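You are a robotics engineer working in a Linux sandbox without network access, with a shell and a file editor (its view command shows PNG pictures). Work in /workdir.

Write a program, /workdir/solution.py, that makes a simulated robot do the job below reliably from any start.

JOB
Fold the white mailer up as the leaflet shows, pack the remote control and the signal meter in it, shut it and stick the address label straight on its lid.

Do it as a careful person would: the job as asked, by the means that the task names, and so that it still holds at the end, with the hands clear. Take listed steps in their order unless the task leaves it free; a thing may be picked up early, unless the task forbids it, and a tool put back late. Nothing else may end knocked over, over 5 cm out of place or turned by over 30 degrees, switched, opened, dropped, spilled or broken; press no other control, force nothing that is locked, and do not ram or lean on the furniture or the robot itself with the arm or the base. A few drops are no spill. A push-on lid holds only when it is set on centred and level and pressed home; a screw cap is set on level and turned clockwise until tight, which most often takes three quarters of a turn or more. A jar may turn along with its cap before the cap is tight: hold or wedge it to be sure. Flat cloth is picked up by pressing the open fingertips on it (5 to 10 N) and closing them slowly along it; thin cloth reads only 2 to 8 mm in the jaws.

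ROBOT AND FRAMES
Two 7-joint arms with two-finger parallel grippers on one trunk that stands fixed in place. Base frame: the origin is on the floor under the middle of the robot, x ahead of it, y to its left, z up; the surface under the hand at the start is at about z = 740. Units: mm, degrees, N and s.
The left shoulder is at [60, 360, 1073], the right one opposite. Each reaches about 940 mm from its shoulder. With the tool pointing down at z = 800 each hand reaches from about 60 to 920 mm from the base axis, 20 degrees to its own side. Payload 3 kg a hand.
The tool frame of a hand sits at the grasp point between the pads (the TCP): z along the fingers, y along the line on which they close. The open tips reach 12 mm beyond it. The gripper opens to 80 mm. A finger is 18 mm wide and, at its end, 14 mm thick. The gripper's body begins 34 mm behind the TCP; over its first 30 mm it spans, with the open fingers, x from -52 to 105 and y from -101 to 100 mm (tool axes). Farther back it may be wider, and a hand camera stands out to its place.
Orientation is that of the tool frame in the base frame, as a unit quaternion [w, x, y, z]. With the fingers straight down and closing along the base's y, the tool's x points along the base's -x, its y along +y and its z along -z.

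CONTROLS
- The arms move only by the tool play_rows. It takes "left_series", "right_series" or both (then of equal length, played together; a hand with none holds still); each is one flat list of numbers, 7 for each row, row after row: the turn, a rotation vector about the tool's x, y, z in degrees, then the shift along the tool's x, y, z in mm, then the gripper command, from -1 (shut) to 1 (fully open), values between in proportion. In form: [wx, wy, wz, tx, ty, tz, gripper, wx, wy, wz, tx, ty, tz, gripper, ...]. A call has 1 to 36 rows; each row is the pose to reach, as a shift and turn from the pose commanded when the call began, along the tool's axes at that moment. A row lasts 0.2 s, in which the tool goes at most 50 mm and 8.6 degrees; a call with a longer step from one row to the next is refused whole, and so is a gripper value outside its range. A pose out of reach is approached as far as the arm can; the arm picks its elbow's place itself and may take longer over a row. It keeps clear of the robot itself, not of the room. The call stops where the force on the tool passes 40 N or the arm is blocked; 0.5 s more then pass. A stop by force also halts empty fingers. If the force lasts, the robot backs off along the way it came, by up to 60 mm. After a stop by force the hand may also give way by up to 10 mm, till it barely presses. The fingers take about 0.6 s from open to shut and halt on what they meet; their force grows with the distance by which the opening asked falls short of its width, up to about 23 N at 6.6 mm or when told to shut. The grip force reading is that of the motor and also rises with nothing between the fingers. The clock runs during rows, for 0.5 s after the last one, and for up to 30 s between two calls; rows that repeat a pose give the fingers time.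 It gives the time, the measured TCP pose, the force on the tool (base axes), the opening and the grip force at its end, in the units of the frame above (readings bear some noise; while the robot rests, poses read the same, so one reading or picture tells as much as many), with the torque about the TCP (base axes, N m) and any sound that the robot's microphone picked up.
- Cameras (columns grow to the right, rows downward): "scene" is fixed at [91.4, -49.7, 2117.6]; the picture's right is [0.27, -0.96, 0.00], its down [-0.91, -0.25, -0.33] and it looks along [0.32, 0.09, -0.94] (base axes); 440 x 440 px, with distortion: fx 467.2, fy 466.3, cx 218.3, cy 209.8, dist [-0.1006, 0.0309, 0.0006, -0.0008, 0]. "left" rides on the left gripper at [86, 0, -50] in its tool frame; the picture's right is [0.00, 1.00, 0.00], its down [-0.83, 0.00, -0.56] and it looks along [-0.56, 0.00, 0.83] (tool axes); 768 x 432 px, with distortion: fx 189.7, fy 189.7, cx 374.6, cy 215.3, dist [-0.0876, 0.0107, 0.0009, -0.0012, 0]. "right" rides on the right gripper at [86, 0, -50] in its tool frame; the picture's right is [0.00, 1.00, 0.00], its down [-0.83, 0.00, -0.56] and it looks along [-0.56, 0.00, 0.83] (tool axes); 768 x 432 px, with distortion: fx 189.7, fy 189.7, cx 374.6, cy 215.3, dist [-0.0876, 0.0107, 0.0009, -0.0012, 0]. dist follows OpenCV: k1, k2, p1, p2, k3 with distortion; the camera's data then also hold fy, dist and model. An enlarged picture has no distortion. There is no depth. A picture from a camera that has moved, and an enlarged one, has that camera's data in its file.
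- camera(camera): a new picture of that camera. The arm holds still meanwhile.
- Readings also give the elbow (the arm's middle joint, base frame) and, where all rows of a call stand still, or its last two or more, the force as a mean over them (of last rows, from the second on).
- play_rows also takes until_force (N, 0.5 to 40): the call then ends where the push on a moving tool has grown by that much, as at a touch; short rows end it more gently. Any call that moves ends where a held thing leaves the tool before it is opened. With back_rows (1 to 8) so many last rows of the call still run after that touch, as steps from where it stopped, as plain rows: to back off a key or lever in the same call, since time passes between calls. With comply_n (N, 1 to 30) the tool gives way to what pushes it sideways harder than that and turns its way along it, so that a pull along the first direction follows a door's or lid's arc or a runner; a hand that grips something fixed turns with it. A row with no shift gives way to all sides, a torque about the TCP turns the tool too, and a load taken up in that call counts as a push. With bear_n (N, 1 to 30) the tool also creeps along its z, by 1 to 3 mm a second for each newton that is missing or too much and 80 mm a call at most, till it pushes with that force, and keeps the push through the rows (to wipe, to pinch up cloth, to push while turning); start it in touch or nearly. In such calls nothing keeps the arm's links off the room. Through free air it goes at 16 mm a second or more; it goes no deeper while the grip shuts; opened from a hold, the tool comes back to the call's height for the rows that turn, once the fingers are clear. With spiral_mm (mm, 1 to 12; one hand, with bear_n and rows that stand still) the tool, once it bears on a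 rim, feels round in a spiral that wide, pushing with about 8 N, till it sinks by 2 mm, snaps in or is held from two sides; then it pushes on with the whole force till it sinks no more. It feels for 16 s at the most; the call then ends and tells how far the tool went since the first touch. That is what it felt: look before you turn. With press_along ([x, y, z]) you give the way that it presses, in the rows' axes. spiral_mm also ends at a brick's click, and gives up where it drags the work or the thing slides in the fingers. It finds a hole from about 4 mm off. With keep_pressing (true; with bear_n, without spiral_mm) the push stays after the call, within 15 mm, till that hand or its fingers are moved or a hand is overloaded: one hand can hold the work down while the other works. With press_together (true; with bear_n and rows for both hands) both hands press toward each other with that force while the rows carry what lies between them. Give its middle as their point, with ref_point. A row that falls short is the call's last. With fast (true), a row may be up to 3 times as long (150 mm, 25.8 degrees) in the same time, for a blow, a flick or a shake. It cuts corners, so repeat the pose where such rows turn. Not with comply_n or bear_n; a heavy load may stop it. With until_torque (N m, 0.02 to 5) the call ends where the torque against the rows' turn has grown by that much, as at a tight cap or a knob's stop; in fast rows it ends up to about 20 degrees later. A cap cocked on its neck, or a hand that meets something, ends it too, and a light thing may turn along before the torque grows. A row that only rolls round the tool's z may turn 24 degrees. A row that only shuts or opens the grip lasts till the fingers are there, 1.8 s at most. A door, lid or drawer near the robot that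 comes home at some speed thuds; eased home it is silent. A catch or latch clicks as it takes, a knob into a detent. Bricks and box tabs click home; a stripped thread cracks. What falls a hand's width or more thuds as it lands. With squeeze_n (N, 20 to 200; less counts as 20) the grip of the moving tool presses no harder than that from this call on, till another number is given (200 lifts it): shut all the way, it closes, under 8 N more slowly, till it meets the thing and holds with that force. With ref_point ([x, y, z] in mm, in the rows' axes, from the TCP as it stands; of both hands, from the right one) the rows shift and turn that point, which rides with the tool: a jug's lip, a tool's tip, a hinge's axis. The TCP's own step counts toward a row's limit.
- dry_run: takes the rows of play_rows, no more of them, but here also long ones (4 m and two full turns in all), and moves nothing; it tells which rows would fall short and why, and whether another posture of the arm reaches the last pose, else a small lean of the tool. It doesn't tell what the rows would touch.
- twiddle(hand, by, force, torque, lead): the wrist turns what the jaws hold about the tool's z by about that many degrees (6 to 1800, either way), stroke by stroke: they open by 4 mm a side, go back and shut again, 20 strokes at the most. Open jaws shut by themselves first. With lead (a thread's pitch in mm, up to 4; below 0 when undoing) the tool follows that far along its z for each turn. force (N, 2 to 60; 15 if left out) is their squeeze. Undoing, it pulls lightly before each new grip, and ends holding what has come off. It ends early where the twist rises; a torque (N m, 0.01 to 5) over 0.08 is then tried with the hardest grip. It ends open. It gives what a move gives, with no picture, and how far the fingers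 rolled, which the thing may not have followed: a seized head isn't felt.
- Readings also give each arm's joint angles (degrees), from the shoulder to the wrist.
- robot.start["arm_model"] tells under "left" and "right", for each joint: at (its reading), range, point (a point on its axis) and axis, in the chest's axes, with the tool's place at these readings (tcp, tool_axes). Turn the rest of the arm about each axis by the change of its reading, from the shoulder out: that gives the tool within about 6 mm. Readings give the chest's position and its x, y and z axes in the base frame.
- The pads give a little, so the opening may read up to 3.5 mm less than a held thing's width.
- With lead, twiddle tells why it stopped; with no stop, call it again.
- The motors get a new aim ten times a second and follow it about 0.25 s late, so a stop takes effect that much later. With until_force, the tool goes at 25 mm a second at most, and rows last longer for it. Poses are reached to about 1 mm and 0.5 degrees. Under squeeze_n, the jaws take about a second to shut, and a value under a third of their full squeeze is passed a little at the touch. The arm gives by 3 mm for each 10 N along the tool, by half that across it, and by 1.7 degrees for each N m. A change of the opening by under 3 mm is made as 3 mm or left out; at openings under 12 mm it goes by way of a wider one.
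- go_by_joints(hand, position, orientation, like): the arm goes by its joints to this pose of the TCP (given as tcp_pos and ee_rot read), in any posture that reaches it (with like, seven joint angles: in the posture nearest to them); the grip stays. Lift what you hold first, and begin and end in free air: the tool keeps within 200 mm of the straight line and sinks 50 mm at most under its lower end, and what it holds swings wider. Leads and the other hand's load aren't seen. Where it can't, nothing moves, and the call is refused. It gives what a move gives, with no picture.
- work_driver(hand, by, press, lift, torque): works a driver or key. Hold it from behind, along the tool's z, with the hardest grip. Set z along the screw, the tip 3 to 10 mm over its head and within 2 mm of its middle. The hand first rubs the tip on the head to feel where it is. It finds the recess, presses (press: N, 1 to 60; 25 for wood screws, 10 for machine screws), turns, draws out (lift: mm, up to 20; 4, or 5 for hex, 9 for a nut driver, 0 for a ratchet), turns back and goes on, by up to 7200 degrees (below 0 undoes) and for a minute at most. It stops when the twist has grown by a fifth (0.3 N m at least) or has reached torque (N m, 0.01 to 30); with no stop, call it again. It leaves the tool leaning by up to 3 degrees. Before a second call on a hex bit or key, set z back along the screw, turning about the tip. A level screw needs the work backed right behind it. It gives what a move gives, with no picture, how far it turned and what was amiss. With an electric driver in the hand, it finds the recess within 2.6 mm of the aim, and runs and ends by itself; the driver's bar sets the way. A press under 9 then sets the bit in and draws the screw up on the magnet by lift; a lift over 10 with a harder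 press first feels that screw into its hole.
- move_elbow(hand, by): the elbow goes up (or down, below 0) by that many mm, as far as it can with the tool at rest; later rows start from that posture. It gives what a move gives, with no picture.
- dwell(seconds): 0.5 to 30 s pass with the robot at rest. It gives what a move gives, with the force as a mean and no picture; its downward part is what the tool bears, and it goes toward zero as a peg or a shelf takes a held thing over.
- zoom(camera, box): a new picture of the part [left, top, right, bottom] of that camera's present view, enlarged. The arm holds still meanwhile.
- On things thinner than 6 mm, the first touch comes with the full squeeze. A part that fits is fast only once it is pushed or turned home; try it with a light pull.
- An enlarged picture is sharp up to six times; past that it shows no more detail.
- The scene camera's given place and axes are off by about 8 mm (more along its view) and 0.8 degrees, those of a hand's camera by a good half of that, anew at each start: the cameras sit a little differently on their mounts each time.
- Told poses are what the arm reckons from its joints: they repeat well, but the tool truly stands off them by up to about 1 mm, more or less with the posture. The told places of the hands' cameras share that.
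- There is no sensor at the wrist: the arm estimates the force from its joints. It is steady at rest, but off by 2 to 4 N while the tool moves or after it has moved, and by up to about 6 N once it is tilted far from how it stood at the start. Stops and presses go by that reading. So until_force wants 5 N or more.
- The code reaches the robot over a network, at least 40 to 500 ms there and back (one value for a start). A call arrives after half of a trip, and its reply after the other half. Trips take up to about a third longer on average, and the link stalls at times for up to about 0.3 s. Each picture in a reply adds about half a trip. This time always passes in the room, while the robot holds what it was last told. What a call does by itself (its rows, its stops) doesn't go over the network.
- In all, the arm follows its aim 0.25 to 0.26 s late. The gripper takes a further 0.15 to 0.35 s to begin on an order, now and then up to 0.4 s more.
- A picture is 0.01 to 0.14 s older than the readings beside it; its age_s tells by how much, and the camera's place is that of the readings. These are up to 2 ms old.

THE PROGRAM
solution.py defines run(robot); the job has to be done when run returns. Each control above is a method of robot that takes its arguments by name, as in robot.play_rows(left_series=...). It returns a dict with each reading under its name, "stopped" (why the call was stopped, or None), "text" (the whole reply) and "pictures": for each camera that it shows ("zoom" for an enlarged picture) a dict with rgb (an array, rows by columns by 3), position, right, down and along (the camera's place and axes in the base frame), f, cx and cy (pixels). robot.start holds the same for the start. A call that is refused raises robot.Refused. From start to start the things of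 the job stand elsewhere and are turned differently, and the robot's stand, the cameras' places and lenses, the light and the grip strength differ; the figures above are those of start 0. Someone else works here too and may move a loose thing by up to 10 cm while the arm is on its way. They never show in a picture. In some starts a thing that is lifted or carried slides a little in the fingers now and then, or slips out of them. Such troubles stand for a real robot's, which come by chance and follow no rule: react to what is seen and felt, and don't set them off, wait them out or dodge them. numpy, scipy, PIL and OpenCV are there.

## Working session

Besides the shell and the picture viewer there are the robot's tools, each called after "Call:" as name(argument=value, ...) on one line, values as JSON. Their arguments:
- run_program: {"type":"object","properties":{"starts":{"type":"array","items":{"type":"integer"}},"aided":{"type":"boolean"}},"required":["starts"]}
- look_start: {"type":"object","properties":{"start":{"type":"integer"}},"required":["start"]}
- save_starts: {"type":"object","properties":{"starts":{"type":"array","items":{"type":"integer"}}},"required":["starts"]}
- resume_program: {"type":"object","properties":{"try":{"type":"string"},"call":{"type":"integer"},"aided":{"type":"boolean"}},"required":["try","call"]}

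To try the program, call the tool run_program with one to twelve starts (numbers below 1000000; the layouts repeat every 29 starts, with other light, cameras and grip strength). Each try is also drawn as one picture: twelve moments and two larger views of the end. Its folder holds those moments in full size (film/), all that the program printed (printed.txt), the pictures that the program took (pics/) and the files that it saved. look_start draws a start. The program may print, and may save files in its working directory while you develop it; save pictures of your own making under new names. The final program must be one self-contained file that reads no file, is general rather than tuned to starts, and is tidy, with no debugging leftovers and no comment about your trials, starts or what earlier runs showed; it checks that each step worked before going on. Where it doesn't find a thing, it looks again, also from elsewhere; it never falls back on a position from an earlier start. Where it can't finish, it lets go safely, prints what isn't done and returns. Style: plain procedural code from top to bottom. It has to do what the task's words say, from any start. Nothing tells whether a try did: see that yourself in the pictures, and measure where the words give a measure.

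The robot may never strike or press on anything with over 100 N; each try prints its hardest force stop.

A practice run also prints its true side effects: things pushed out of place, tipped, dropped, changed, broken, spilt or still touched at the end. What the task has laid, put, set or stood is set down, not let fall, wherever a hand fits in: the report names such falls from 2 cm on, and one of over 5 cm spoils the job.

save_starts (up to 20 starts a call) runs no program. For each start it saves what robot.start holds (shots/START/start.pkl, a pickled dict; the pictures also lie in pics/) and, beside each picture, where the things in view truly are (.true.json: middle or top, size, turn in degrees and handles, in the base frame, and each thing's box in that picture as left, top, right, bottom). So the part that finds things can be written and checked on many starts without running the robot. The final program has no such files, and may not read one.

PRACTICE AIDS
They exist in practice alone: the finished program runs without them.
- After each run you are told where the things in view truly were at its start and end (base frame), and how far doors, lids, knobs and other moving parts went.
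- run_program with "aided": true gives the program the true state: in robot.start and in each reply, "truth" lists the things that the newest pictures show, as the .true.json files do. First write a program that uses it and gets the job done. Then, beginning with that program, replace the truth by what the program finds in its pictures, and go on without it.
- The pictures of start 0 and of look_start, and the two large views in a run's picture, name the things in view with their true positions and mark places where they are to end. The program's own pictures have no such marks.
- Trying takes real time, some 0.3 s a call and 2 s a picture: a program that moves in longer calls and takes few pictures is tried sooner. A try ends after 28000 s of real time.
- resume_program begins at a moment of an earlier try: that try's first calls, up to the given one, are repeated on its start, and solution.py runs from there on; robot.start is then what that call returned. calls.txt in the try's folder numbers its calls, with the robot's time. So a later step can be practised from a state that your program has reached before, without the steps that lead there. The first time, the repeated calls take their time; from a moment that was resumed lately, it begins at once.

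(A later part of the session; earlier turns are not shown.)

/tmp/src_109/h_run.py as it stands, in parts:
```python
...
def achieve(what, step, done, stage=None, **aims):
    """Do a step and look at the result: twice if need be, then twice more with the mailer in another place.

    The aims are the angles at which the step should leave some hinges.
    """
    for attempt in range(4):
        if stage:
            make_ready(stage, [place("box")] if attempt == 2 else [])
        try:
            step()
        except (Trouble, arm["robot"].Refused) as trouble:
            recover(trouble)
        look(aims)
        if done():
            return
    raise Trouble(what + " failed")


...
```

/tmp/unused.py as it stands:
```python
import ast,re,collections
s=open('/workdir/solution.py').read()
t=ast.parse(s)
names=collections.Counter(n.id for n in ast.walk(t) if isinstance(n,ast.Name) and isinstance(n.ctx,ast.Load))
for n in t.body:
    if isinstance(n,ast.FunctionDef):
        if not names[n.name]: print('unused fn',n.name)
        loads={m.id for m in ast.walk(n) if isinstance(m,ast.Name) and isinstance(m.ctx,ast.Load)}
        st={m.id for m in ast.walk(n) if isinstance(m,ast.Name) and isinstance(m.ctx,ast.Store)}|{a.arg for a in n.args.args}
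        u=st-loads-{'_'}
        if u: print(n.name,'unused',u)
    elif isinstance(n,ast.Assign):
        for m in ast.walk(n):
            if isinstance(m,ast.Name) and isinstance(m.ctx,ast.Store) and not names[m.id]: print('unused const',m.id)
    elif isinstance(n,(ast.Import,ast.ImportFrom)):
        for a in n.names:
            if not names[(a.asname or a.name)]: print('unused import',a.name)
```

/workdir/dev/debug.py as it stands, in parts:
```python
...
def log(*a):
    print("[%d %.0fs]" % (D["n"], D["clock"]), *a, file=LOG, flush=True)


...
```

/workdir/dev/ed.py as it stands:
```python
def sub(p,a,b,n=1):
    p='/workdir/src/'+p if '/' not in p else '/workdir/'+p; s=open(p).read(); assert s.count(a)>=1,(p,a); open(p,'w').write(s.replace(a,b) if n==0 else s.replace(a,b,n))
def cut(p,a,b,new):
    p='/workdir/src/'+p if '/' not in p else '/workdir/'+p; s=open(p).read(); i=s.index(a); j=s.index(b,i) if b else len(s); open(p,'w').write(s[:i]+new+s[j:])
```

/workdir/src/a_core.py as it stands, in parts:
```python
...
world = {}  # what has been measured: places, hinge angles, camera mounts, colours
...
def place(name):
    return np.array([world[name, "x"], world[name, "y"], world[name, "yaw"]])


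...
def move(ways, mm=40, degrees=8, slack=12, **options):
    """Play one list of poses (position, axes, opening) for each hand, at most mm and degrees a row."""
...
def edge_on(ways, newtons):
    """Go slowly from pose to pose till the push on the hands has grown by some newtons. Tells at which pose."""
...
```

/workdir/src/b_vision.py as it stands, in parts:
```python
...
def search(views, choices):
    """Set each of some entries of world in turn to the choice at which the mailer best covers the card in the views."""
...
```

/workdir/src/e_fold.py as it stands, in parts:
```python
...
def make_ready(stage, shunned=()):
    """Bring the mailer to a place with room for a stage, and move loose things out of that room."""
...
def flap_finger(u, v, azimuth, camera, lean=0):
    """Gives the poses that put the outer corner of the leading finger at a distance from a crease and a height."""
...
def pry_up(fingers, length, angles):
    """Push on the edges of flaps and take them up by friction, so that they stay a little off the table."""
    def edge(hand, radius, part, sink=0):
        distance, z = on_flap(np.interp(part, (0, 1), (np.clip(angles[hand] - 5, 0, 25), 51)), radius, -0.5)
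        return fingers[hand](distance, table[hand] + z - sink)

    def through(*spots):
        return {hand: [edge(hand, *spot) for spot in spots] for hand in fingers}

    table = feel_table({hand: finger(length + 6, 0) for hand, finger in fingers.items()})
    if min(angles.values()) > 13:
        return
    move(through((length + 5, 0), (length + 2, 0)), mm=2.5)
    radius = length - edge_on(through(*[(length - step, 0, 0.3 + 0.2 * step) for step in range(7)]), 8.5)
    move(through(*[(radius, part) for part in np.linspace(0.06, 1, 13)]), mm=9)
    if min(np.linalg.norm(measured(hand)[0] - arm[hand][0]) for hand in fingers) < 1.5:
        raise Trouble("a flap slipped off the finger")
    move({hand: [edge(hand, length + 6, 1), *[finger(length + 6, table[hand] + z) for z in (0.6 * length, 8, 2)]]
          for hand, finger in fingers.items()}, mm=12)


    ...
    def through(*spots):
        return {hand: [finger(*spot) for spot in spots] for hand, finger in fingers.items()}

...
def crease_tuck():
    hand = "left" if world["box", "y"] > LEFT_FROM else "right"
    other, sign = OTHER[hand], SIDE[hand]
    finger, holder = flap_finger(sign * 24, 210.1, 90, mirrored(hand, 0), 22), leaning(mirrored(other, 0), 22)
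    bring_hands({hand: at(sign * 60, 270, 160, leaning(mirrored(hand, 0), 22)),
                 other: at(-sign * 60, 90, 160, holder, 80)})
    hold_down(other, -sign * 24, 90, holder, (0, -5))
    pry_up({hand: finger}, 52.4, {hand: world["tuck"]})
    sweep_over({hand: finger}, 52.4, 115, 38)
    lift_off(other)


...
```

```bash
cd /workdir && dev/L 121_start160 "step 2" "step 3" 150 | grep -v "==" | sed -n '4,22p;34,44p'; grep -h "TROUBLE" runs/10[4-9]_*/log.txt runs/121_*/log.txt | sed 's/^\[[^]]*\] TROUBLE //; s/:[0-9]*//g; s/stopped in row.*one  /STOP /' | cut -c1-130 | sort | uniq -c | sort -rn
```

```text
[227] pinch_card:1122 | r [29.7 -53.2 42.1] F[-0.3 -1.4 0.5] w2.9 q[27 25 26 142 37 2 -79] box@[-0.4 -2.3 2]0
[228] lead_card:1127 | r [62.5 -132.7 42.4] F[-0.6 -0.4 -0.6] w2.9 q[13 24 47 155 43 -10 -79] box@[33 -80.5 2]-2 remote@[-202.1 -137.5 8]166
[229] drag:1142 | r [30.2 -52.9 42.5] F[-0.5 -0.2 -0.7] w21.9 q[13 24 47 155 43 -11 -79] 
[230] drag:1143 | r [30 -52.7 90.4] F[-0.7 -0.9 -1.4] w21.9 q[11 10 51 157 50 1 -79] 
[240] hold_down:1200 | l [-17.1 89.4 42.4] F[0.5 1.1 3.4] w79.9 q[48 22 -5 138 77 18 -120] 
[241] hold_down:1200 | l [-16.5 90.2 11.5] F[0.6 0.4 2.3] w79.9 q[48 28 -4 135 85 18 -127] 
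[242] hold_down:1200 | l [-16 89.7 6.5] F[-0.1 -0.5 5.3] w79.9 q[48 28 -4 134 86 18 -128] 
[243] bear:223 | l [-16 89.8 6.2] F[-2.2 -4.8 27.6] w79.9 q[48 28 -4 134 86 17 -128] 
[244] bear:223 | l [-15.9 89.8 6.2] F[0.2 -5.9 27.9] w79.9 q[48 28 -4 134 86 18 -129] 
[245] feel_table:211 | r [15.5 280.8 43.9] F[0.2 -1.2 -0.6] w0.0 q[25 41 7 105 33 27 -89] 
[246] feel_table:211 | r [16.3 281 9.3] F[0.4 -1 0.5] w0.0 q[24 46 8 103 33 24 -90] 
[247] feel_table:212 | r [16.7 281.1 4.9] F[-0 -2.6 5.8] w0.0 q[25 46 8 103 35 24 -91] 
[248] feel_table:216 | r [16.7 280.9 8.1] F[-0 -1.9 -0.9] w0.0 q[25 46 8 103 34 24 -91] 
[249] pry_up:1217 | r [16.4 277.4 6.5] F[-1.4 -0.8 -0.1] w0.0 q[25 46 8 104 35 24 -91] 
[250] edge_on:199 | r [16.6 277.2 6] F[-0.6 1.5 -0.2] w0.0 q[25 46 8 104 35 24 -91] 
[251] edge_on:199 | r [16.6 277.1 6.1] F[-1.9 3.7 -0.2] w0.0 q[25 46 8 104 35 23 -92] 
[252] edge_on:199 | r [16.9 276.8 6.8] F[-2.8 5.8 -0.4] w0.0 q[25 45 8 104 35 23 -92] 
[253] edge_on:199 | r [17.1 276.5 6.7] F[-2.1 8.2 -0.2] w0.0 q[25 45 8 104 35 23 -92] 
[254] pry_up:1219 | r [16.7 254.1 44.4] F[0.5 -0.1 -1.4] w0.0 q[36 38 -3 109 47 28 -97] 
[274] feel_table:216 | r [16.4 280.7 8.3] F[-0.2 -1.4 0.1] w0.0 q[25 46 7 103 36 24 -92] 
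[275] pry_up:1217 | r [16.2 277.4 6.6] F[-1.2 1 -0.4] w0.0 q[25 46 7 104 36 24 -92] 
[276] edge_on:199 | r [16.3 277.2 6.4] F[-1.8 5.1 -0.4] w0.0 q[25 46 8 104 36 23 -92] 
[277] edge_on:199 | r [16.3 277.1 6.5] F[-2 5.6 -0.3] w0.0 q[25 46 8 104 36 23 -92] 
[278] edge_on:199 | r [16.9 276.8 6.4] F[-2.2 6.9 -0.4] w0.0 q[25 45 8 104 36 23 -92] 
[279] edge_on:199 | r [17.3 276.4 6.3] F[-1.6 9.1 0] w0.0 q[25 45 8 104 36 23 -92] 
[280] edge_on:199 | r [17.4 276.2 6.3] F[-1.6 9.5 0.2] w0.0 q[25 45 8 104 36 23 -92] 
[281] pry_up:1219 | r [16.3 253.6 43.7] F[-0.1 -1.6 -1.2] w0.0 q[39 38 -6 109 50 29 -98] 
[281] TROUBLE a flap slipped off the finger achieve:1873 crease_tuck:1264 pry_up:1221
[282] lift_off:228 | r [16.4 253.7 189.3] F[-0.3 -0.9 -0.6] w0.0 q[42 22 -11 113 37 40 -85] 
[283] lift_off:228 | l [-17.2 90.2 180.1] F[0.2 1.7 3.2] w79.9 q[73 -1 -34 146 40 26 -86] 
     15 a finger came down on something  make_ready slide_blank feel_table
      5 the remote was not between the fingers  achieve <lambda> pack pick_up
      5 a move was stopped STOP make_ready slide_blank move
      5 a move was stopped STOP achieve <lambda> roll_side seat_tab go move
      5 a flap slipped off the finger  achieve crease_tuck pry_up
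      4 the left hand fell short of its aim  achieve crease_wings pry_up feel_table move
      4 a move was stopped STOP achieve raise_front_wall pry_up move
      3 the meter does not lie still  achieve <lambda> pack pick_up
      3 a move was stopped STOP achieve raise_back_wall go move
      2 the side wall did not roll over the ears  achieve <lambda> roll_side seat_tab
      2 the meter slipped out of the fingers  achieve <lambda> pack carry
      2 a move was stopped STOP run fold_box achieve achieve look bring_hands rise go move
      1 the right arm found no way  run fold_box achieve achieve make_ready look bring_hands travel
      1 the remote was not between the fingers  make_ready park pick_up
      1 the remote slipped out of the fingers  make_ready park carry
      1 the remote slipped out of the fingers  achieve <lambda> pack carry
      1 the meter slipped out of the fingers  make_ready park carry
      1 the mailer could not be brought to a free place  run fold_box achieve achieve make_ready
      1 rolling a side wall failed  run fold_box achieve achieve
      1 packing the remote failed  run fill_box achieve achieve
      1 packing the meter failed  run fill_box achieve achieve
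      1 not all of the things were found  run wrapped survey
      1 creasing the wings failed  run fold_box achieve achieve
      1 a move was stopped stopped (right hand) the force on the tool passed its limit at 60 N (the readings are from after the stop); the
      1 a move was stopped STOP achieve raise_front_wall pry_up edge_on move
      1 a move was stopped STOP achieve raise_back_wall pinch_card jaws go move
      1 a move was stopped STOP achieve raise_back_wall lift_off go move
      1 a move was stopped STOP achieve crease_tuck pry_up move
      1 a move was stopped STOP achieve <lambda> pack jaws go move
      1 a flap slipped off the finger  achieve raise_front_wall pry_up
      1 a finger came down on something by the remote  make_ready park pick_up
```

```bash
cd /workdir && dev/L 121_start160 "step 1" "step 2" 170 | grep -v "==" | awk -F'[][]' '($2>=72&&$2<=81)||($2>=164&&$2<=171)||($2>=190&&$2<=202)'; python - <<'E'
import re,glob,numpy as np
R={}
for f in sorted(glob.glob('runs/10[4-9]_*/log.txt')+glob.glob('runs/121_*/log.txt')):
    L=open(f).read().split('\n'); step=0
    for i,l in enumerate(L):
        if '#### step' in l: step=int(l.split('step')[1].split()[0])
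        if 'play pry_up' in l and 'edge_on' in L[i-1] and step<3:
            g=lambda l: [np.array(x.split(),float) for x in re.search(r'\| [lr] \[([^\]]*)\] F\[([^\]]*)\]',l).groups()]
            k=1
            while 'edge_on' in L[i-k]: k+=1
            res='slip' if 'slipped' in L[i+1] else 'stop' if 'STOP' in l else 'ok'
            R.setdefault((step,res),[]).append((f.split('/')[1],k-1,round(np.linalg.norm(g(L[i-1])[1]-g(L[i-k])[1]),1),abs(g(L[i-1])[1][1]),round(g(L[i-1])[0][2]-g(L[i-k-2])[0][2],1),round(np.linalg.norm(g(l)[1]),1)))
for k,v in sorted(R.items()):
    a=np.array([x[1:] for x in v]); print(k,len(v),np.percentile(a,(0,25,50,75,100),axis=0).T.round(1).tolist())
    if k[1]!='ok':
        for x in v: print('    ',x[0],*x[1:])
E
```

```text
[72] feel_table:216 | r [16.8 -129.6 7.2] F[-0.2 -0.5 0.2] w0.0 q[109 34 -44 143 113 31 -124] 
[73] pry_up:1217 | r [16.8 -125.8 4.9] F[0.6 -2 0] w0.0 q[115 39 -50 143 114 36 -121] 
[74] edge_on:199 | r [16.5 -123.7 5.1] F[1 -1.8 0.1] w0.0 q[116 40 -51 143 114 37 -121] 
[75] edge_on:199 | r [16.2 -122.8 4.2] F[0.2 -2.1 1.2] w0.0 q[118 42 -53 143 114 39 -120] 
[76] edge_on:199 | r [16.2 -122.7 4.3] F[-0.2 -3.8 0.9] w0.0 q[119 43 -54 144 114 40 -119] 
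[77] edge_on:199 | r [16.2 -122.4 4.3] F[0.8 -6.8 1.4] w0.0 q[119 43 -54 144 114 40 -119] 
[78] edge_on:199 | r [16.2 -122.1 4.5] F[2.5 -10 1.6] w0.0 q[120 44 -55 144 114 42 -118] 
[79] edge_on:199 | r [16.2 -121.9 4.5] F[1 -11.4 4.4] w0.0 q[122 46 -57 144 114 43 -117] 
[80] pry_up:1219 | r [16.4 -121.1 4.7] F[0.6 -1.7 0.4] w0.0 q[122 46 -57 144 114 43 -117] STOP row 2 (left hand): passed its limit at 40 N box@[-0.4 2.4 1]-0
[80] TROUBLE a move was stopped: stopped in row 2 (left hand): the force on the tool passed its limit at 40 N (the readings are from after the stop); the commanded pose i
[81] lift_off:228 | r [17.1 -121.9 86] F[0.2 -1.5 0.1] w0.0 q[134 31 -72 149 97 36 -108] SHORT r row 6 (row 6: the arm would meet the other arm; short by 4.0 mm and 0.0 d
[164] pry_up:1217 | r [16.5 -125.7 5.3] F[-0.8 -1.3 -0.9] w0.0 q[96 31 -30 138 108 23 -124] 
[165] edge_on:199 | r [16.5 -124 5.4] F[-1 -1.2 -1.1] w0.0 q[96 31 -30 138 108 23 -124] 
[166] edge_on:199 | r [16.1 -123 4.8] F[-0.9 -1.4 -0.6] w0.0 q[96 32 -30 138 108 23 -124] 
[167] edge_on:199 | r [16.2 -122.8 4.8] F[-2.3 -3 -0.8] w0.0 q[96 32 -30 138 108 23 -124] 
[168] edge_on:199 | r [16.2 -122.6 4.8] F[-0.8 -5.5 -0.4] w0.0 q[96 32 -30 138 107 23 -124] 
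[169] edge_on:199 | r [16 -122.4 4.9] F[0.9 -8.5 2.9] w0.0 q[96 32 -30 138 107 23 -124] 
[170] edge_on:199 | r [16 -122.3 4.9] F[-1 -9.2 2.8] w0.0 q[96 32 -30 138 107 24 -124] 
[171] pry_up:1219 | r [16.8 -121.3 5.6] F[-0.5 0.3 -0.4] w0.0 q[95 31 -30 138 107 23 -123] STOP row 2 (left hand): passed its limit at 40 N box@[0.3 2.5 1]1
[171] TROUBLE a move was stopped: stopped in row 2 (left hand): the force on the tool passed its limit at 40 N (the readings are from after the stop); the commanded pose 
[190] feel_table:212 | r [16.3 -129.7 4.3] F[0.8 -0.4 5.9] w0.0 q[97 32 -31 138 109 24 -125] 
[191] feel_table:216 | r [16.3 -129.8 7.5] F[0.5 -0.4 -0.2] w0.0 q[97 31 -31 138 109 23 -124] 
[192] pry_up:1217 | r [16.8 -125.8 5.2] F[0.8 -1 -0.5] w0.0 q[97 31 -31 138 108 24 -125] 
[193] edge_on:199 | r [16.6 -123.6 5.5] F[0.7 -0.8 -1] w0.0 q[96 32 -31 138 108 24 -124] 
[194] edge_on:199 | r [16.4 -123 4.6] F[1.1 -0.9 -1] w0.0 q[96 32 -31 138 108 24 -125] 
[195] edge_on:199 | r [16.3 -122.7 4.8] F[0.2 -3.3 -1.5] w0.0 q[96 32 -31 138 108 24 -124] 
[196] edge_on:199 | r [16.3 -122.5 4.7] F[1.4 -5.8 -1] w0.0 q[96 32 -31 138 108 24 -124] 
[197] edge_on:199 | r [16.1 -122.5 4.3] F[2.8 -8.7 1.3] w0.0 q[96 32 -31 138 108 24 -124] 
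[198] edge_on:199 | r [16.1 -122.3 4.3] F[2.2 -11.2 0.3] w0.0 q[96 32 -31 138 107 24 -124] 
[199] pry_up:1219 | r [16.5 -102 47.7] F[-0.2 -8.4 2] w0.0 q[97 25 -35 140 95 23 -115] front=49
[200] pry_up:1222 | r [16.8 -129.5 6.2] F[-0.4 -1.1 -0.1] w0.0 q[97 31 -31 138 109 23 -125] front=21
[201] lift_off:228 | l [-16.6 27 16.4] F[0.6 -0.2 2.7] w79.9 q[68 30 -29 136 90 29 -129] 
[202] hold_down:1200 | l [-15.8 125.4 42.9] F[0.6 0.6 3.1] w79.9 q[63 35 -34 124 75 37 -119] 
(1, 'ok') 45 [[3.0, 4.0, 5.0, 5.0, 7.0], [8.6, 9.0, 9.9, 10.4, 12.5], [6.2, 8.4, 9.4, 10.1, 11.9], [0.0, 0.7, 0.8, 1.1, 1.5], [7.1, 8.3, 9.8, 10.4, 13.3]]
(1, 'slip') 1 [[7.0, 7.0, 7.0, 7.0, 7.0], [5.5, 5.5, 5.5, 5.5, 5.5], [5.2, 5.2, 5.2, 5.2, 5.2], [-0.2, -0.2, -0.2, -0.2, -0.2], [2.1, 2.1, 2.1, 2.1, 2.1]]
     104_start59 7 5.5 5.2 -0.2 2.1
(1, 'stop') 4 [[6.0, 6.0, 6.5, 7.0, 7.0], [8.7, 9.3, 10.0, 10.8, 12.1], [9.2, 10.6, 11.2, 11.8, 13.0], [-0.1, 0.3, 0.5, 0.6, 0.7], [0.7, 0.9, 1.4, 2.2, 3.5]]
     104_start71 7 9.5 11.0 0.7 3.5
     121_start160 6 10.4 11.4 0.4 1.8
     121_start160 7 12.1 13.0 -0.1 1.0
     121_start160 6 8.7 9.2 0.6 0.7
(2, 'ok') 44 [[3.0, 4.0, 5.0, 5.0, 7.0], [8.6, 9.3, 9.6, 9.8, 11.7], [6.4, 9.0, 10.0, 11.0, 12.4], [0.7, 1.4, 1.6, 1.9, 2.5], [4.2, 6.0, 7.2, 8.3, 9.8]]
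(2, 'slip') 5 [[4.0, 4.0, 4.0, 5.0, 6.0], [8.5, 8.6, 8.7, 9.0, 10.5], [8.2, 8.3, 8.9, 9.5, 12.5], [1.4, 1.8, 1.8, 2.1, 2.1], [1.5, 1.6, 1.6, 2.0, 2.2]]
     104_start73 4 10.5 12.5 1.8 2.2
     121_start160 4 9.0 8.2 1.8 1.5
     121_start160 5 8.5 9.5 1.4 2.0
     121_start164 6 8.6 8.3 2.1 1.6
     121_start164 4 8.7 8.9 2.1 1.6
(2, 'stop') 1 [[4.0, 4.0, 4.0, 4.0, 4.0], [9.7, 9.7, 9.7, 9.7, 9.7], [10.2, 10.2, 10.2, 10.2, 10.2], [1.7, 1.7, 1.7, 1.7, 1.7], [1.5, 1.5, 1.5, 1.5, 1.5]]
     104_start73 4 9.7 10.2 1.7 1.5
```

```bash
cd /workdir && sed -n '/^def flap_finger/,/^def pry_up/p' src/e_fold.py; dev/L 121_start164 "step 2" "step 3" 130 | grep -v "==" | grep -A11 "feel_table:212" | head -42
```

```text
def flap_finger(u, v, azimuth, camera, lean=0):
    """Gives the poses that put the outer corner of the leading finger at a distance from a crease and a height."""
    axes = leaning(camera, lean)
    lead = -np.sign(along_box(axes[:, 1])[:2] @ unit(azimuth))

    def finger(distance, z, opening=0):
        return lowest_at(*(distance * unit(azimuth) + (u, v)), z, axes, opening, lead * (opening / 2 + 13))
    return finger


def hold_down(hand, u, v, axes, against=(0, 0), opening=80, newtons=28):
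    """Pin the card to the table with open fingers, leaning against the push that is to come."""
    for z, mm in ((40, 40), (9, 11), (3, 2)):
        go(hand, lowest_at(u, v, z, axes, opening), mm=mm)
    bear(hand, newtons)
    bear(hand, newtons, spin(world["box", "yaw"]) @ np.append((force(hand)[:2] - against) / 3.5, 0), rows=3)


def pry_up(fingers, length, angles):
[124] feel_table:212 | r [16.8 281.1 3.9] F[0 0.5 1.6] w0.0 q[18 46 10 104 32 25 -95] 
[125] feel_table:216 | r [16.7 280.9 7.1] F[0.7 0.1 -1.8] w0.0 q[18 45 10 105 32 25 -95] 
[126] pry_up:1217 | r [16 277.1 5.2] F[0.1 -0.2 -1] w0.0 q[18 45 10 105 33 24 -95] 
[127] edge_on:199 | r [16.5 276.7 5.4] F[-1.1 2.4 -0.9] w0.0 q[18 45 10 106 33 24 -95] 
[128] edge_on:199 | r [16.5 276.8 6.1] F[-1.8 5.2 -1.4] w0.0 q[18 45 11 106 33 24 -95] 
[129] edge_on:199 | r [16.5 276.7 6] F[-1.7 5.4 -0.8] w0.0 q[18 45 11 106 33 24 -95] 
[130] edge_on:199 | r [16.9 276.4 5.9] F[-1.4 7.1 -1.8] w0.0 q[17 45 11 106 33 23 -95] 
[131] edge_on:199 | r [17.1 275.8 5.8] F[-1.6 7.4 -1.9] w0.0 q[17 45 11 106 33 23 -95] 
[132] edge_on:199 | r [17.3 275.7 6] F[-0.7 8.3 -2] w0.0 q[17 45 11 106 33 23 -96] 
[133] pry_up:1219 | r [16.5 253 42.2] F[-0.1 -1.4 -0.8] w0.0 q[17 38 11 112 33 24 -94] 
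[133] TROUBLE a flap slipped off the finger achieve:1873 crease_tuck:1264 pry_up:1221
[134] lift_off:228 | r [16.4 252.6 188.7] F[0.4 -1.3 -0.8] w0.0 q[18 20 9 115 27 38 -84] 
--
[152] feel_table:212 | r [16.3 281.3 4.1] F[0.4 -1.3 1.9] w0.0 q[18 45 10 105 33 24 -95] 
[153] feel_table:216 | r [16.5 281.2 7] F[0.1 -0.8 -1.2] w0.0 q[18 45 10 105 33 24 -94] 
[154] pry_up:1217 | r [16.5 277.6 5.2] F[0.1 0.3 -0.1] w0.0 q[18 45 10 106 33 24 -95] 
[155] edge_on:199 | r [16.3 276.8 5.5] F[-0.2 2.6 -0.3] w0.0 q[18 45 10 106 33 23 -95] 
[156] edge_on:199 | r [16.3 276.4 6.2] F[-0.4 5.5 -0.7] w0.0 q[18 44 11 106 33 23 -95] 
[157] edge_on:199 | r [16.4 276.4 6.2] F[-0.6 5.6 -1.1] w0.0 q[18 44 11 106 33 23 -95] 
[158] edge_on:199 | r [16.8 275.9 6.2] F[-0.2 8.9 -1.6] w0.0 q[18 44 11 107 33 23 -95] 
[159] pry_up:1219 | r [16.1 254 44] F[-1.2 0.2 -1] w0.0 q[18 37 11 113 33 24 -93] 
[159] TROUBLE a flap slipped off the finger achieve:1873 crease_tuck:1264 pry_up:1221
[160] lift_off:228 | r [16.6 254.4 188.9] F[0.3 -1.6 -0.7] w0.0 q[18 20 9 115 27 38 -84] 
[161] lift_off:228 | l [-17.1 89.7 178.1] F[0.7 -0.3 3] w79.8 q[5 7 37 139 32 24 -77] 
[173] pick_up:1465 | l [-287 -11.4 74.9] F[0.6 1.1 1.1] w79.8 q[39 -5 -23 173 -10 11 -48] 
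--
[216] feel_table:212 | r [15.8 280.5 3.9] F[-0.2 -5.7 5.7] w0.0 q[24 48 7 99 33 26 -90] 
[217] feel_table:216 | r [16.4 281.6 6.3] F[-0.6 -0.9 -1.1] w0.0 q[24 48 7 100 33 26 -90] 
[218] pry_up:1217 | r [16.1 277 4.4] F[-0.5 -1.4 -0.7] w0.0 q[24 48 8 100 33 25 -90] 
[219] edge_on:199 | r [16.2 276.7 4.4] F[-1 2 -1.1] w0.0 q[24 47 8 101 33 25 -90] 
[220] edge_on:199 | r [16.2 276.6 4.4] F[-0.1 3.6 -1.2] w0.0 q[24 47 8 101 33 25 -90] 
[221] edge_on:199 | r [16.1 276.4 4.6] F[-2 5.9 -0.9] w0.0 q[24 47 8 101 33 24 -91] 
[222] edge_on:199 | r [16.4 276.1 4.6] F[-1.8 8.9 -0.4] w0.0 q[24 47 8 101 34 24 -91] 
[223] pry_up:1219 | r [17.1 257 44.8] F[0.2 5.9 0.5] w0.0 q[24 40 8 107 33 25 -89] tuck=50
[224] pry_up:1222 | r [16.9 281.3 5.8] F[-0.8 -1.4 -0.9] w0.0 q[23 48 8 100 32 25 -90] tuck=21
[225] sweep_over:1237 | r [16.6 252.5 41.9] F[-0 1.8 -0.1] w78.7 q[25 40 8 108 34 24 -90] tuck=108
[226] edge_on:199 | r [16.6 251.8 41.7] F[-0.2 1.7 0.8] w78.7 q[25 40 8 108 34 24 -90] 
[227] edge_on:199 | r [16.6 251.3 41.6] F[0.1 1.9 0.8] w78.7 q[25 40 8 108 34 24 -90] tuck=111
```

```bash
cd /workdir && cat > /tmp/e.py <<'E'
exec(open('dev/ed.py').read())
sub('e_fold.py','def pry_up(fingers, length, angles):','def pry_up(fingers, length, angles, lower=0.0):')
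sub('e_fold.py','''    move(through((length + 5, 0), (length + 2, 0)), mm=2.5)
    radius = length - edge_on(through(*[(length - step, 0, 0.3 + 0.2 * step) for step in range(7)]), 8.5)
''','''    move(through((length + 5, 0, lower), (length + 2, 0, lower)), mm=2.5)
    radius = length - edge_on(through(*[(length - step, 0, lower + 0.3 + 0.2 * step) for step in range(7)]), 8.5)
''')
sub('e_fold.py','52.4, {hand: world["tuck"]})','52.4, {hand: world["tuck"]}, 0.7)')
sub('h_run.py','''    """Do a step and look at the result: twice if need be, then twice more with the mailer in another place.
''','''    """Do a step till the result looks right, with the mailer in another place after every second failure.
''')
sub('h_run.py','''    for attempt in range(4):
        if stage:
            make_ready(stage, [place("box")] if attempt == 2 else [])''','''    for attempt in range(6):
        if stage:
            make_ready(stage, [place("box")] if attempt in (2, 4) else [])''')
E
python /tmp/e.py; cat > /tmp/x.py <<'E'
def experiment():
    hand="right"
    finger=flap_finger(24, 210.1, 90, 0, 22)
    pry_up({hand: finger}, 52.4, {hand: 0}, 0.7)
    print("ok")
E
python mk.py joints=1 keep=0 resume=121_start164:2 call=121 exp=/tmp/x.py
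```

```text
121_start164 call 121
```

Call:
resume_program(try="121_start164", call=121, aided=true)

```text
start 164: the program ran to its end; ended at 232 s after 12 calls; force stops 0; side effects: mailer is still touched; mailer lid is still touched; picture: runs/125_start164/film.png
truly, at the start (base frame, mm): white mailer middle [450.0, -75.0, 741.0], turned -77.0 degrees; remote control middle [504.0, 194.0, 748.0], turned 137.0 degrees; white mailer inside top [454.0, -74.0, 743.0], turned -77.0 degrees; signal meter middle [346.0, 265.0, 748.0], turned 107.0 degrees; address label middle [542.0, -364.0, 815.0], turned -119.0 degrees; label feeder middle [578.0, -384.0, 777.0], turned -119.0 degrees; white mailer right inner wall middle [492.0, -260.0, 741.0], turned to -0.0 degrees (shut 90.0, open 0.0); white mailer right wall top middle [485.0, -229.0, 741.0], turned to -0.0 degrees (shut 90.0, open 0.0); white mailer right back ear middle [553.0, -169.0, 741.0], turned to 0.0 degrees (shut 90.0, open 0.0); white mailer right outer wall middle [478.0, -197.0, 741.0], turned to -0.0 degrees (shut 90.0, open 0.0); white mailer right lid wing middle [630.0, -143.0, 741.0], turned to 0.0 degrees (shut 90.0, open 0.0); white mailer right front ear middle [398.0, -204.0, 741.0], turned to -0.0 degrees (shut 90.0, open 0.0); white mailer back wall middle [530.0, -57.0, 741.0], turned to -0.0 degrees (shut 90.0, open 0.0); white mailer left lid wing middle [584.0, 64.0, 741.0], turned to 0.0 degrees (shut 90.0, open 0.0); white mailer lid middle [607.0, -40.0, 741.0], turned to -0.0 degrees (shut 90.0, open 0.0); white mailer left back ear middle [503.0, 55.0, 741.0], turned to 0.0 degrees (shut 90.0, open 0.0)
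truly, at the end (base frame, mm): white mailer middle [356.0, -24.0, 741.0], turned -90.0 degrees; remote control middle [506.0, 376.0, 748.0], turned -178.0 degrees; white mailer inside top [360.0, -24.0, 743.0], turned -90.0 degrees; signal meter middle [346.0, 265.0, 748.0], turned 107.0 degrees; address label middle [542.0, -364.0, 815.0], turned -119.0 degrees; white mailer back wall middle [438.0, -25.0, 741.0], turned to -0.0 degrees (shut 90.0, open 0.0); white mailer tuck flap middle [591.0, -25.0, 751.0], turned to 20.8 degrees (shut 90.0, open 0.0); white mailer lid middle [517.0, -25.0, 741.0], turned to 0.0 degrees (shut 90.0, open 0.0); white mailer left back ear middle [436.0, 90.0, 742.0], turned to 0.1 degrees (shut 90.0, open 0.0); white mailer left lid wing middle [517.0, 81.0, 742.0], turned to 0.1 degrees (shut 90.0, open 0.0); white mailer right back ear middle [436.0, -140.0, 742.0], turned to 0.2 degrees (shut 90.0, open 0.0); white mailer left outer wall middle [357.0, 101.0, 742.0], turned to 0.0 degrees (shut 90.0, open 0.0); white mailer front wall middle [304.0, -24.0, 771.0], turned to 88.8 degrees (shut 90.0, open 0.0); white mailer right lid wing middle [517.0, -131.0, 742.0], turned to 0.2 degrees (shut 90.0, open 0.0); white mailer left wall top middle [357.0, 134.0, 742.0], turned to 0.0 degrees (shut 90.0, open 0.0); white mailer right outer wall middle [356.0, -150.0, 742.0], turned to 0.1 degrees (shut 90.0, open 0.0)
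truly, parts that move: white mailer right inner wall turns from 90 (shut) to 0 (open) degrees: -0 at the start, -0 to -0 on the way, 0 at the end; white mailer right wall top turns from 90 (shut) to 0 (open) degrees: -0 at the start, -0 to -0 on the way, 0 at the end; white mailer right back ear turns from 90 (shut) to 0 (open) degrees: 0 at the start, 0 to 0.2 on the way, 0.2 at the end; white mailer right outer wall turns from 90 (shut) to 0 (open) degrees: -0 at the start, -0 to 0.2 on the way, 0.1 at the end; white mailer right lid wing turns from 90 (shut) to 0 (open) degrees: 0 at the start, 0 to 0.2 on the way, 0.2 at the end; white mailer right front ear turns from 90 (shut) to 0 (open) degrees: -0 at the start, -36 to 0.1 on the way, -15.8 at the end; white mailer back wall turns from 90 (shut) to 0 (open) degrees: -0 at the start, -0 to 0.2 on the way, -0 at the end; white mailer left lid wing turns from 90 (shut) to 0 (open) degrees: 0 at the start, 0 to 0.1 on the way, 0.1 at the end
ok
step 0 calls 133 t 231.6
```

```bash
cd /workdir && python mk.py final && python /tmp/unused.py; awk 'length>120 {print FILENAME": "FNR": "length}' solution.py; wc -l solution.py; grep -n "def pry_up" -A45 src/e_fold.py
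```

```text
1953 solution.py
114:def pry_up(fingers, length, angles, lower=0.0):
115-    """Push on the edges of flaps and take them up by friction, so that they stay a little off the table."""
116-    def edge(hand, radius, part, sink=0):
117-        distance, z = on_flap(np.interp(part, (0, 1), (np.clip(angles[hand] - 5, 0, 25), 51)), radius, -0.5)
118-        return fingers[hand](distance, table[hand] + z - sink)
119-
120-    def through(*spots):
121-        return {hand: [edge(hand, *spot) for spot in spots] for hand in fingers}
122-
123-    table = feel_table({hand: finger(length + 6, 0) for hand, finger in fingers.items()})
124-    if min(angles.values()) > 13:
125-        return
126-    move(through((length + 5, 0, lower), (length + 2, 0, lower)), mm=2.5)
127-    radius = length - edge_on(through(*[(length - step, 0, lower + 0.3 + 0.2 * step) for step in range(7)]), 8.5)
128-    move(through(*[(radius, part) for part in np.linspace(0.06, 1, 13)]), mm=9)
129-    if min(np.linalg.norm(measured(hand)[0] - arm[hand][0]) for hand in fingers) < 1.5:
130-        raise Trouble("a flap slipped off the finger")
131-    move({hand: [edge(hand, length + 6, 1), *[finger(length + 6, table[hand] + z) for z in (0.6 * length, 8, 2)]]
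132-          for hand, finger in fingers.items()}, mm=12)
133-
134-
135-def sweep_over(fingers, length, angle, radius, seconds=6):
136-    """Take raised flaps up, fold them far over and keep them there, so that they spring back to upright."""
137-    def through(*spots):
138-        return {hand: [finger(*spot) for spot in spots] for hand, finger in fingers.items()}
139-
140-    path = []
141-    for now in np.interp(np.linspace(0, 1, 29), (0, 0.6, 1), (12, 90, angle)):
142-        distance, z = on_flap(now, radius, -1.5)
143-        if now <= 90:
144-            distance, z = on_flap(now, length - 3, -1.5) - (0, np.interp(now, (45, 90), (8, length - 3 - radius)))
145-        path.append((distance, max(z, 2.8), np.clip((now - 40) * 1.2, 0, 80)))
146-    move(through(*path[:-2]), mm=7)
147-    edge_on(through(*np.linspace(path[-3], path[-1], 5)[1:]), 15)
148-    wait(seconds)
149-    move(through(*path[-3:-13:-2], (28, radius, 80), (28, 90, 80)), mm=20)
150-
151-
152-def raise_front_wall():
153-    hand = "left" if world["box", "y"] < 0 else "right"
154-    other, sign = OTHER[hand], SIDE[hand]
155-    finger, holder = flap_finger(sign * 24, -51.5, -90, mirrored(hand, 0), 22), leaning(mirrored(other, 0), 22)
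156-    bring_hands({hand: at(sign * 45, -130, 160, leaning(mirrored(hand, 0), 22)),
157-                 other: at(-sign * 60, 30, 160, holder, 80)})
158-    hold_down(other, -sign * 24, 30, holder, (0, 5))
159-    pry_up({hand: finger}, 59, {hand: world["front"]})
```

```bash
cd /workdir && grep -n "def sight_item" -A45 src/f_pack.py; cat src/h_run.py
```

```text
20:def sight_item(name):
21-    """Bring the nearer hand over an item, unless its arm would be cramped, and see where that lies. Gives the hand."""
22-    idle, hand = HANDS if world[name, "y"] < world["box", "y"] else HANDS[::-1]
23-    rest = aside(idle)
24-    if np.linalg.norm(place(name)[:2] - SHOULDER[hand][:2]) < 270:
25-        idle, hand, rest = hand, idle, aside(hand, 720)
26-    bring_hands({hand: item_grip(place(name), camera_side(hand, name), 200, 80), idle: rest})
27-    if relocate(hand, name) == np.inf:
28-        search_for(name)
29-    return hand
30-
31-
32-def pick_up(hand, name):
33-    """Take an item from the table by its long sides. Gives the side of it on which the camera is."""
34-    breadth = SIZES[name][1]
35-    for _ in range(4):
36-        camera = camera_side(hand, name)
37-        if hindrance(name, camera, ("box",)):
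38-            raise Trouble(f"the {name} lies too near the mailer")
39-        if wrist_roll(hand, item_grip(place(name), camera, 75)) > 60:
40-            rise()
41-            travel(hand, item_grip(place(name), camera, 200, 80))
42-        go(hand, item_grip(place(name), camera, 75, 80), mm=25)
43-        moved = relocate(hand, name)
44-        if moved < 12:
45-            break
46-        if moved == np.inf:
47-            search_for(name)
48-    else:
49-        raise Trouble(f"the {name} does not lie still")
50-    camera = min((0, 180), key=lambda side: np.linalg.norm(tool(side, where=place(name)) - arm[hand][1]))
51-    go(hand, item_grip(place(name), camera, 32, breadth + 22), mm=12)
52-    if not go(hand, item_grip(place(name), camera, 6, breadth + 22), mm=5, until_force=9):
53-        raise Trouble(f"a finger came down on something by the {name}")
54-    if abs(jaws(hand, 0, 6) - breadth) > 4:
55-        raise Trouble(f"the {name} was not between the fingers")
56-    arm["holding"] = (hand, place(name), camera)
57-    carry(hand, name, item_grip(place(name), camera, 40))
58-    return camera
59-
60-
61-def carry(hand, name, *way):
62-    go(hand, *way, mm=20, degrees=6)
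63-    if abs(width(hand) - SIZES[name][1]) > 6:
64-        arm["holding"] = None
65-        raise Trouble(f"the {name} slipped out of the fingers")


# ---------------------------------------------------------------- the job

def let_go(hand):
    """Lay down or release whatever a hand may hold, and take it up."""
    if arm["holding"] and arm["holding"][0] == hand:
        _, where, camera = arm["holding"]
        go(hand, shifted(hand, (0, 0, TABLE + 150 - arm[hand][0][2])), item_grip(where, camera, 135), mm=20)
        set_down(hand, where, camera)
    if arm[hand][0][2] < TABLE + 180:
        if 0.8 < width(hand) < 14 or width(hand) > arm[hand][2] + 2:
            jaws(hand, width(hand) + (24 if width(hand) < 30 else 6), slack=99)
        lift_off(hand, TABLE + 200 - arm[hand][0][2])


def recover(trouble):
    """Get both hands clear, first the one that was at work."""
    print("Trouble:", trouble)
    for hand in (arm["busy"], OTHER[arm["busy"]], arm["busy"]):
        try:
            let_go(hand)
        except (Trouble, arm["robot"].Refused) as more:
            print("Trouble:", more)
        arm[hand] = (*measured(hand), arm[hand][2])
    arm["holding"] = None


def achieve(what, step, done, stage=None, **aims):
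    """Do a step till the result looks right, with the mailer in another place after every second failure.

    The aims are the angles at which the step should leave some hinges.
    """
    for attempt in range(6):
        if stage:
            make_ready(stage, [place("box")] if attempt in (2, 4) else [])
        try:
            step()
        except (Trouble, arm["robot"].Refused) as trouble:
            recover(trouble)
        look(aims)
        if done():
            return
    raise Trouble(what + " failed")


def fasten(*hinges):
    """Note hinges that are now held square."""
    world["fast"] = world["fast"] + hinges
    world.update(dict.fromkeys(hinges, 90.0))


def fold_box():
    wings = dict.fromkeys(("left wing", "right wing"), 90)
    achieve("raising the front wall", raise_front_wall, lambda: world["front"] > 72, "front", front=88)
    achieve("creasing the tuck flap", crease_tuck, lambda: world["tuck"] > 45, "flaps", tuck=66)
    achieve("creasing the wings", crease_wings, lambda: min(map(world.get, wings)) > 70, "flaps", **wings)
    achieve("raising the back wall", raise_back_wall, lambda: world["back"] > 77, "ears", back=83, lid=-77, front=85)
    for hand in ("right", "left"):
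        ears = dict.fromkeys((hand + " back ear", hand + " front ear"), 87)
        achieve("folding the ears in", lambda: fold_ears(hand), lambda: min(map(world.get, ears)) > 65, "ears", **ears)
    for hand in ("right", "left"):
        clicks = arm["clicks"]
        achieve("rolling a side wall", lambda: roll_side(hand),
                lambda: arm["clicks"] > clicks and world[hand + " outer"] > 82, hand,
                **dict.fromkeys(SIDE_PANELS[hand], 90))
        fasten("back", hand + " front ear", hand + " back ear", *SIDE_PANELS[hand])


def fill_box():
    for name in ITEMS:
        achieve("packing the " + name, lambda: pack(name), lambda: lies_inside(name))
        world["packed"].append(name)


def shut_box():
    """The box is first turned with its front to the hand that is to bring the label."""
    front = world["front hand"] = choose_label_grip(HANDS, False)[0]
    make_ready("lid")
    achieve("swinging the lid up", lambda: swing_lid(front, OTHER[front]), lambda: world["lid"] > -10, lid=10)
    achieve("shutting the lid", lambda: tuck_in(front, OTHER[front]), lambda: world["lid"] > 84, lid=90, tuck=90)
    fasten("lid", "tuck", "left wing", "right wing")


def label_box():
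    achieve("laying the label on the lid", lambda: lay_label(world["front hand"]), label_is_on)
    achieve("sticking the label on", lambda: press_label(world["front hand"]), label_is_on)


def run(robot):
    arm.update(robot=robot, reply=robot.start, clicks=0, holding=None, busy="right")
    arm.update({hand: (*measured(hand), 80) for hand in HANDS})
    world.update({(hand, k): 0.0 for hand in HANDS for k in range(6)}, **dict.fromkeys(PANELS, 0.0))
    world.update(packed=[], fast=("floor",))
    set_place("box", (0, 0, 0))
    parts = [("finding the things", survey), ("folding the mailer", fold_box), ("packing it", fill_box),
             ("shutting it", shut_box), ("labelling it", label_box)]
    while parts:
        try:
            parts[0][1]()
        except (Trouble, robot.Refused) as trouble:
            recover(trouble)
            print("Not done:", ", ".join(name for name, _ in parts))
            return
        parts.pop(0)
    print("The mailer is folded, packed, shut and labelled.")
```

```bash
cd /workdir && cat > /tmp/e.py <<'EOF'
exec(open('dev/ed.py').read())
sub('e_fold.py','''    """Push on the edges of flaps and take them up by friction, so that they stay a little off the table."""
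    def edge(''','''    """Push on the edges of flaps and take them up by friction, so that they stay a little off the table.

    For a flap that lies very flat, the fingers may meet its edge a little lower.
    """
    def edge(''')
EOF
python /tmp/e.py && python mk.py final && cp solution.py /tmp/final_126.py && python mk.py joints=1 && wc -l solution.py
```

```text
2149 solution.py
```

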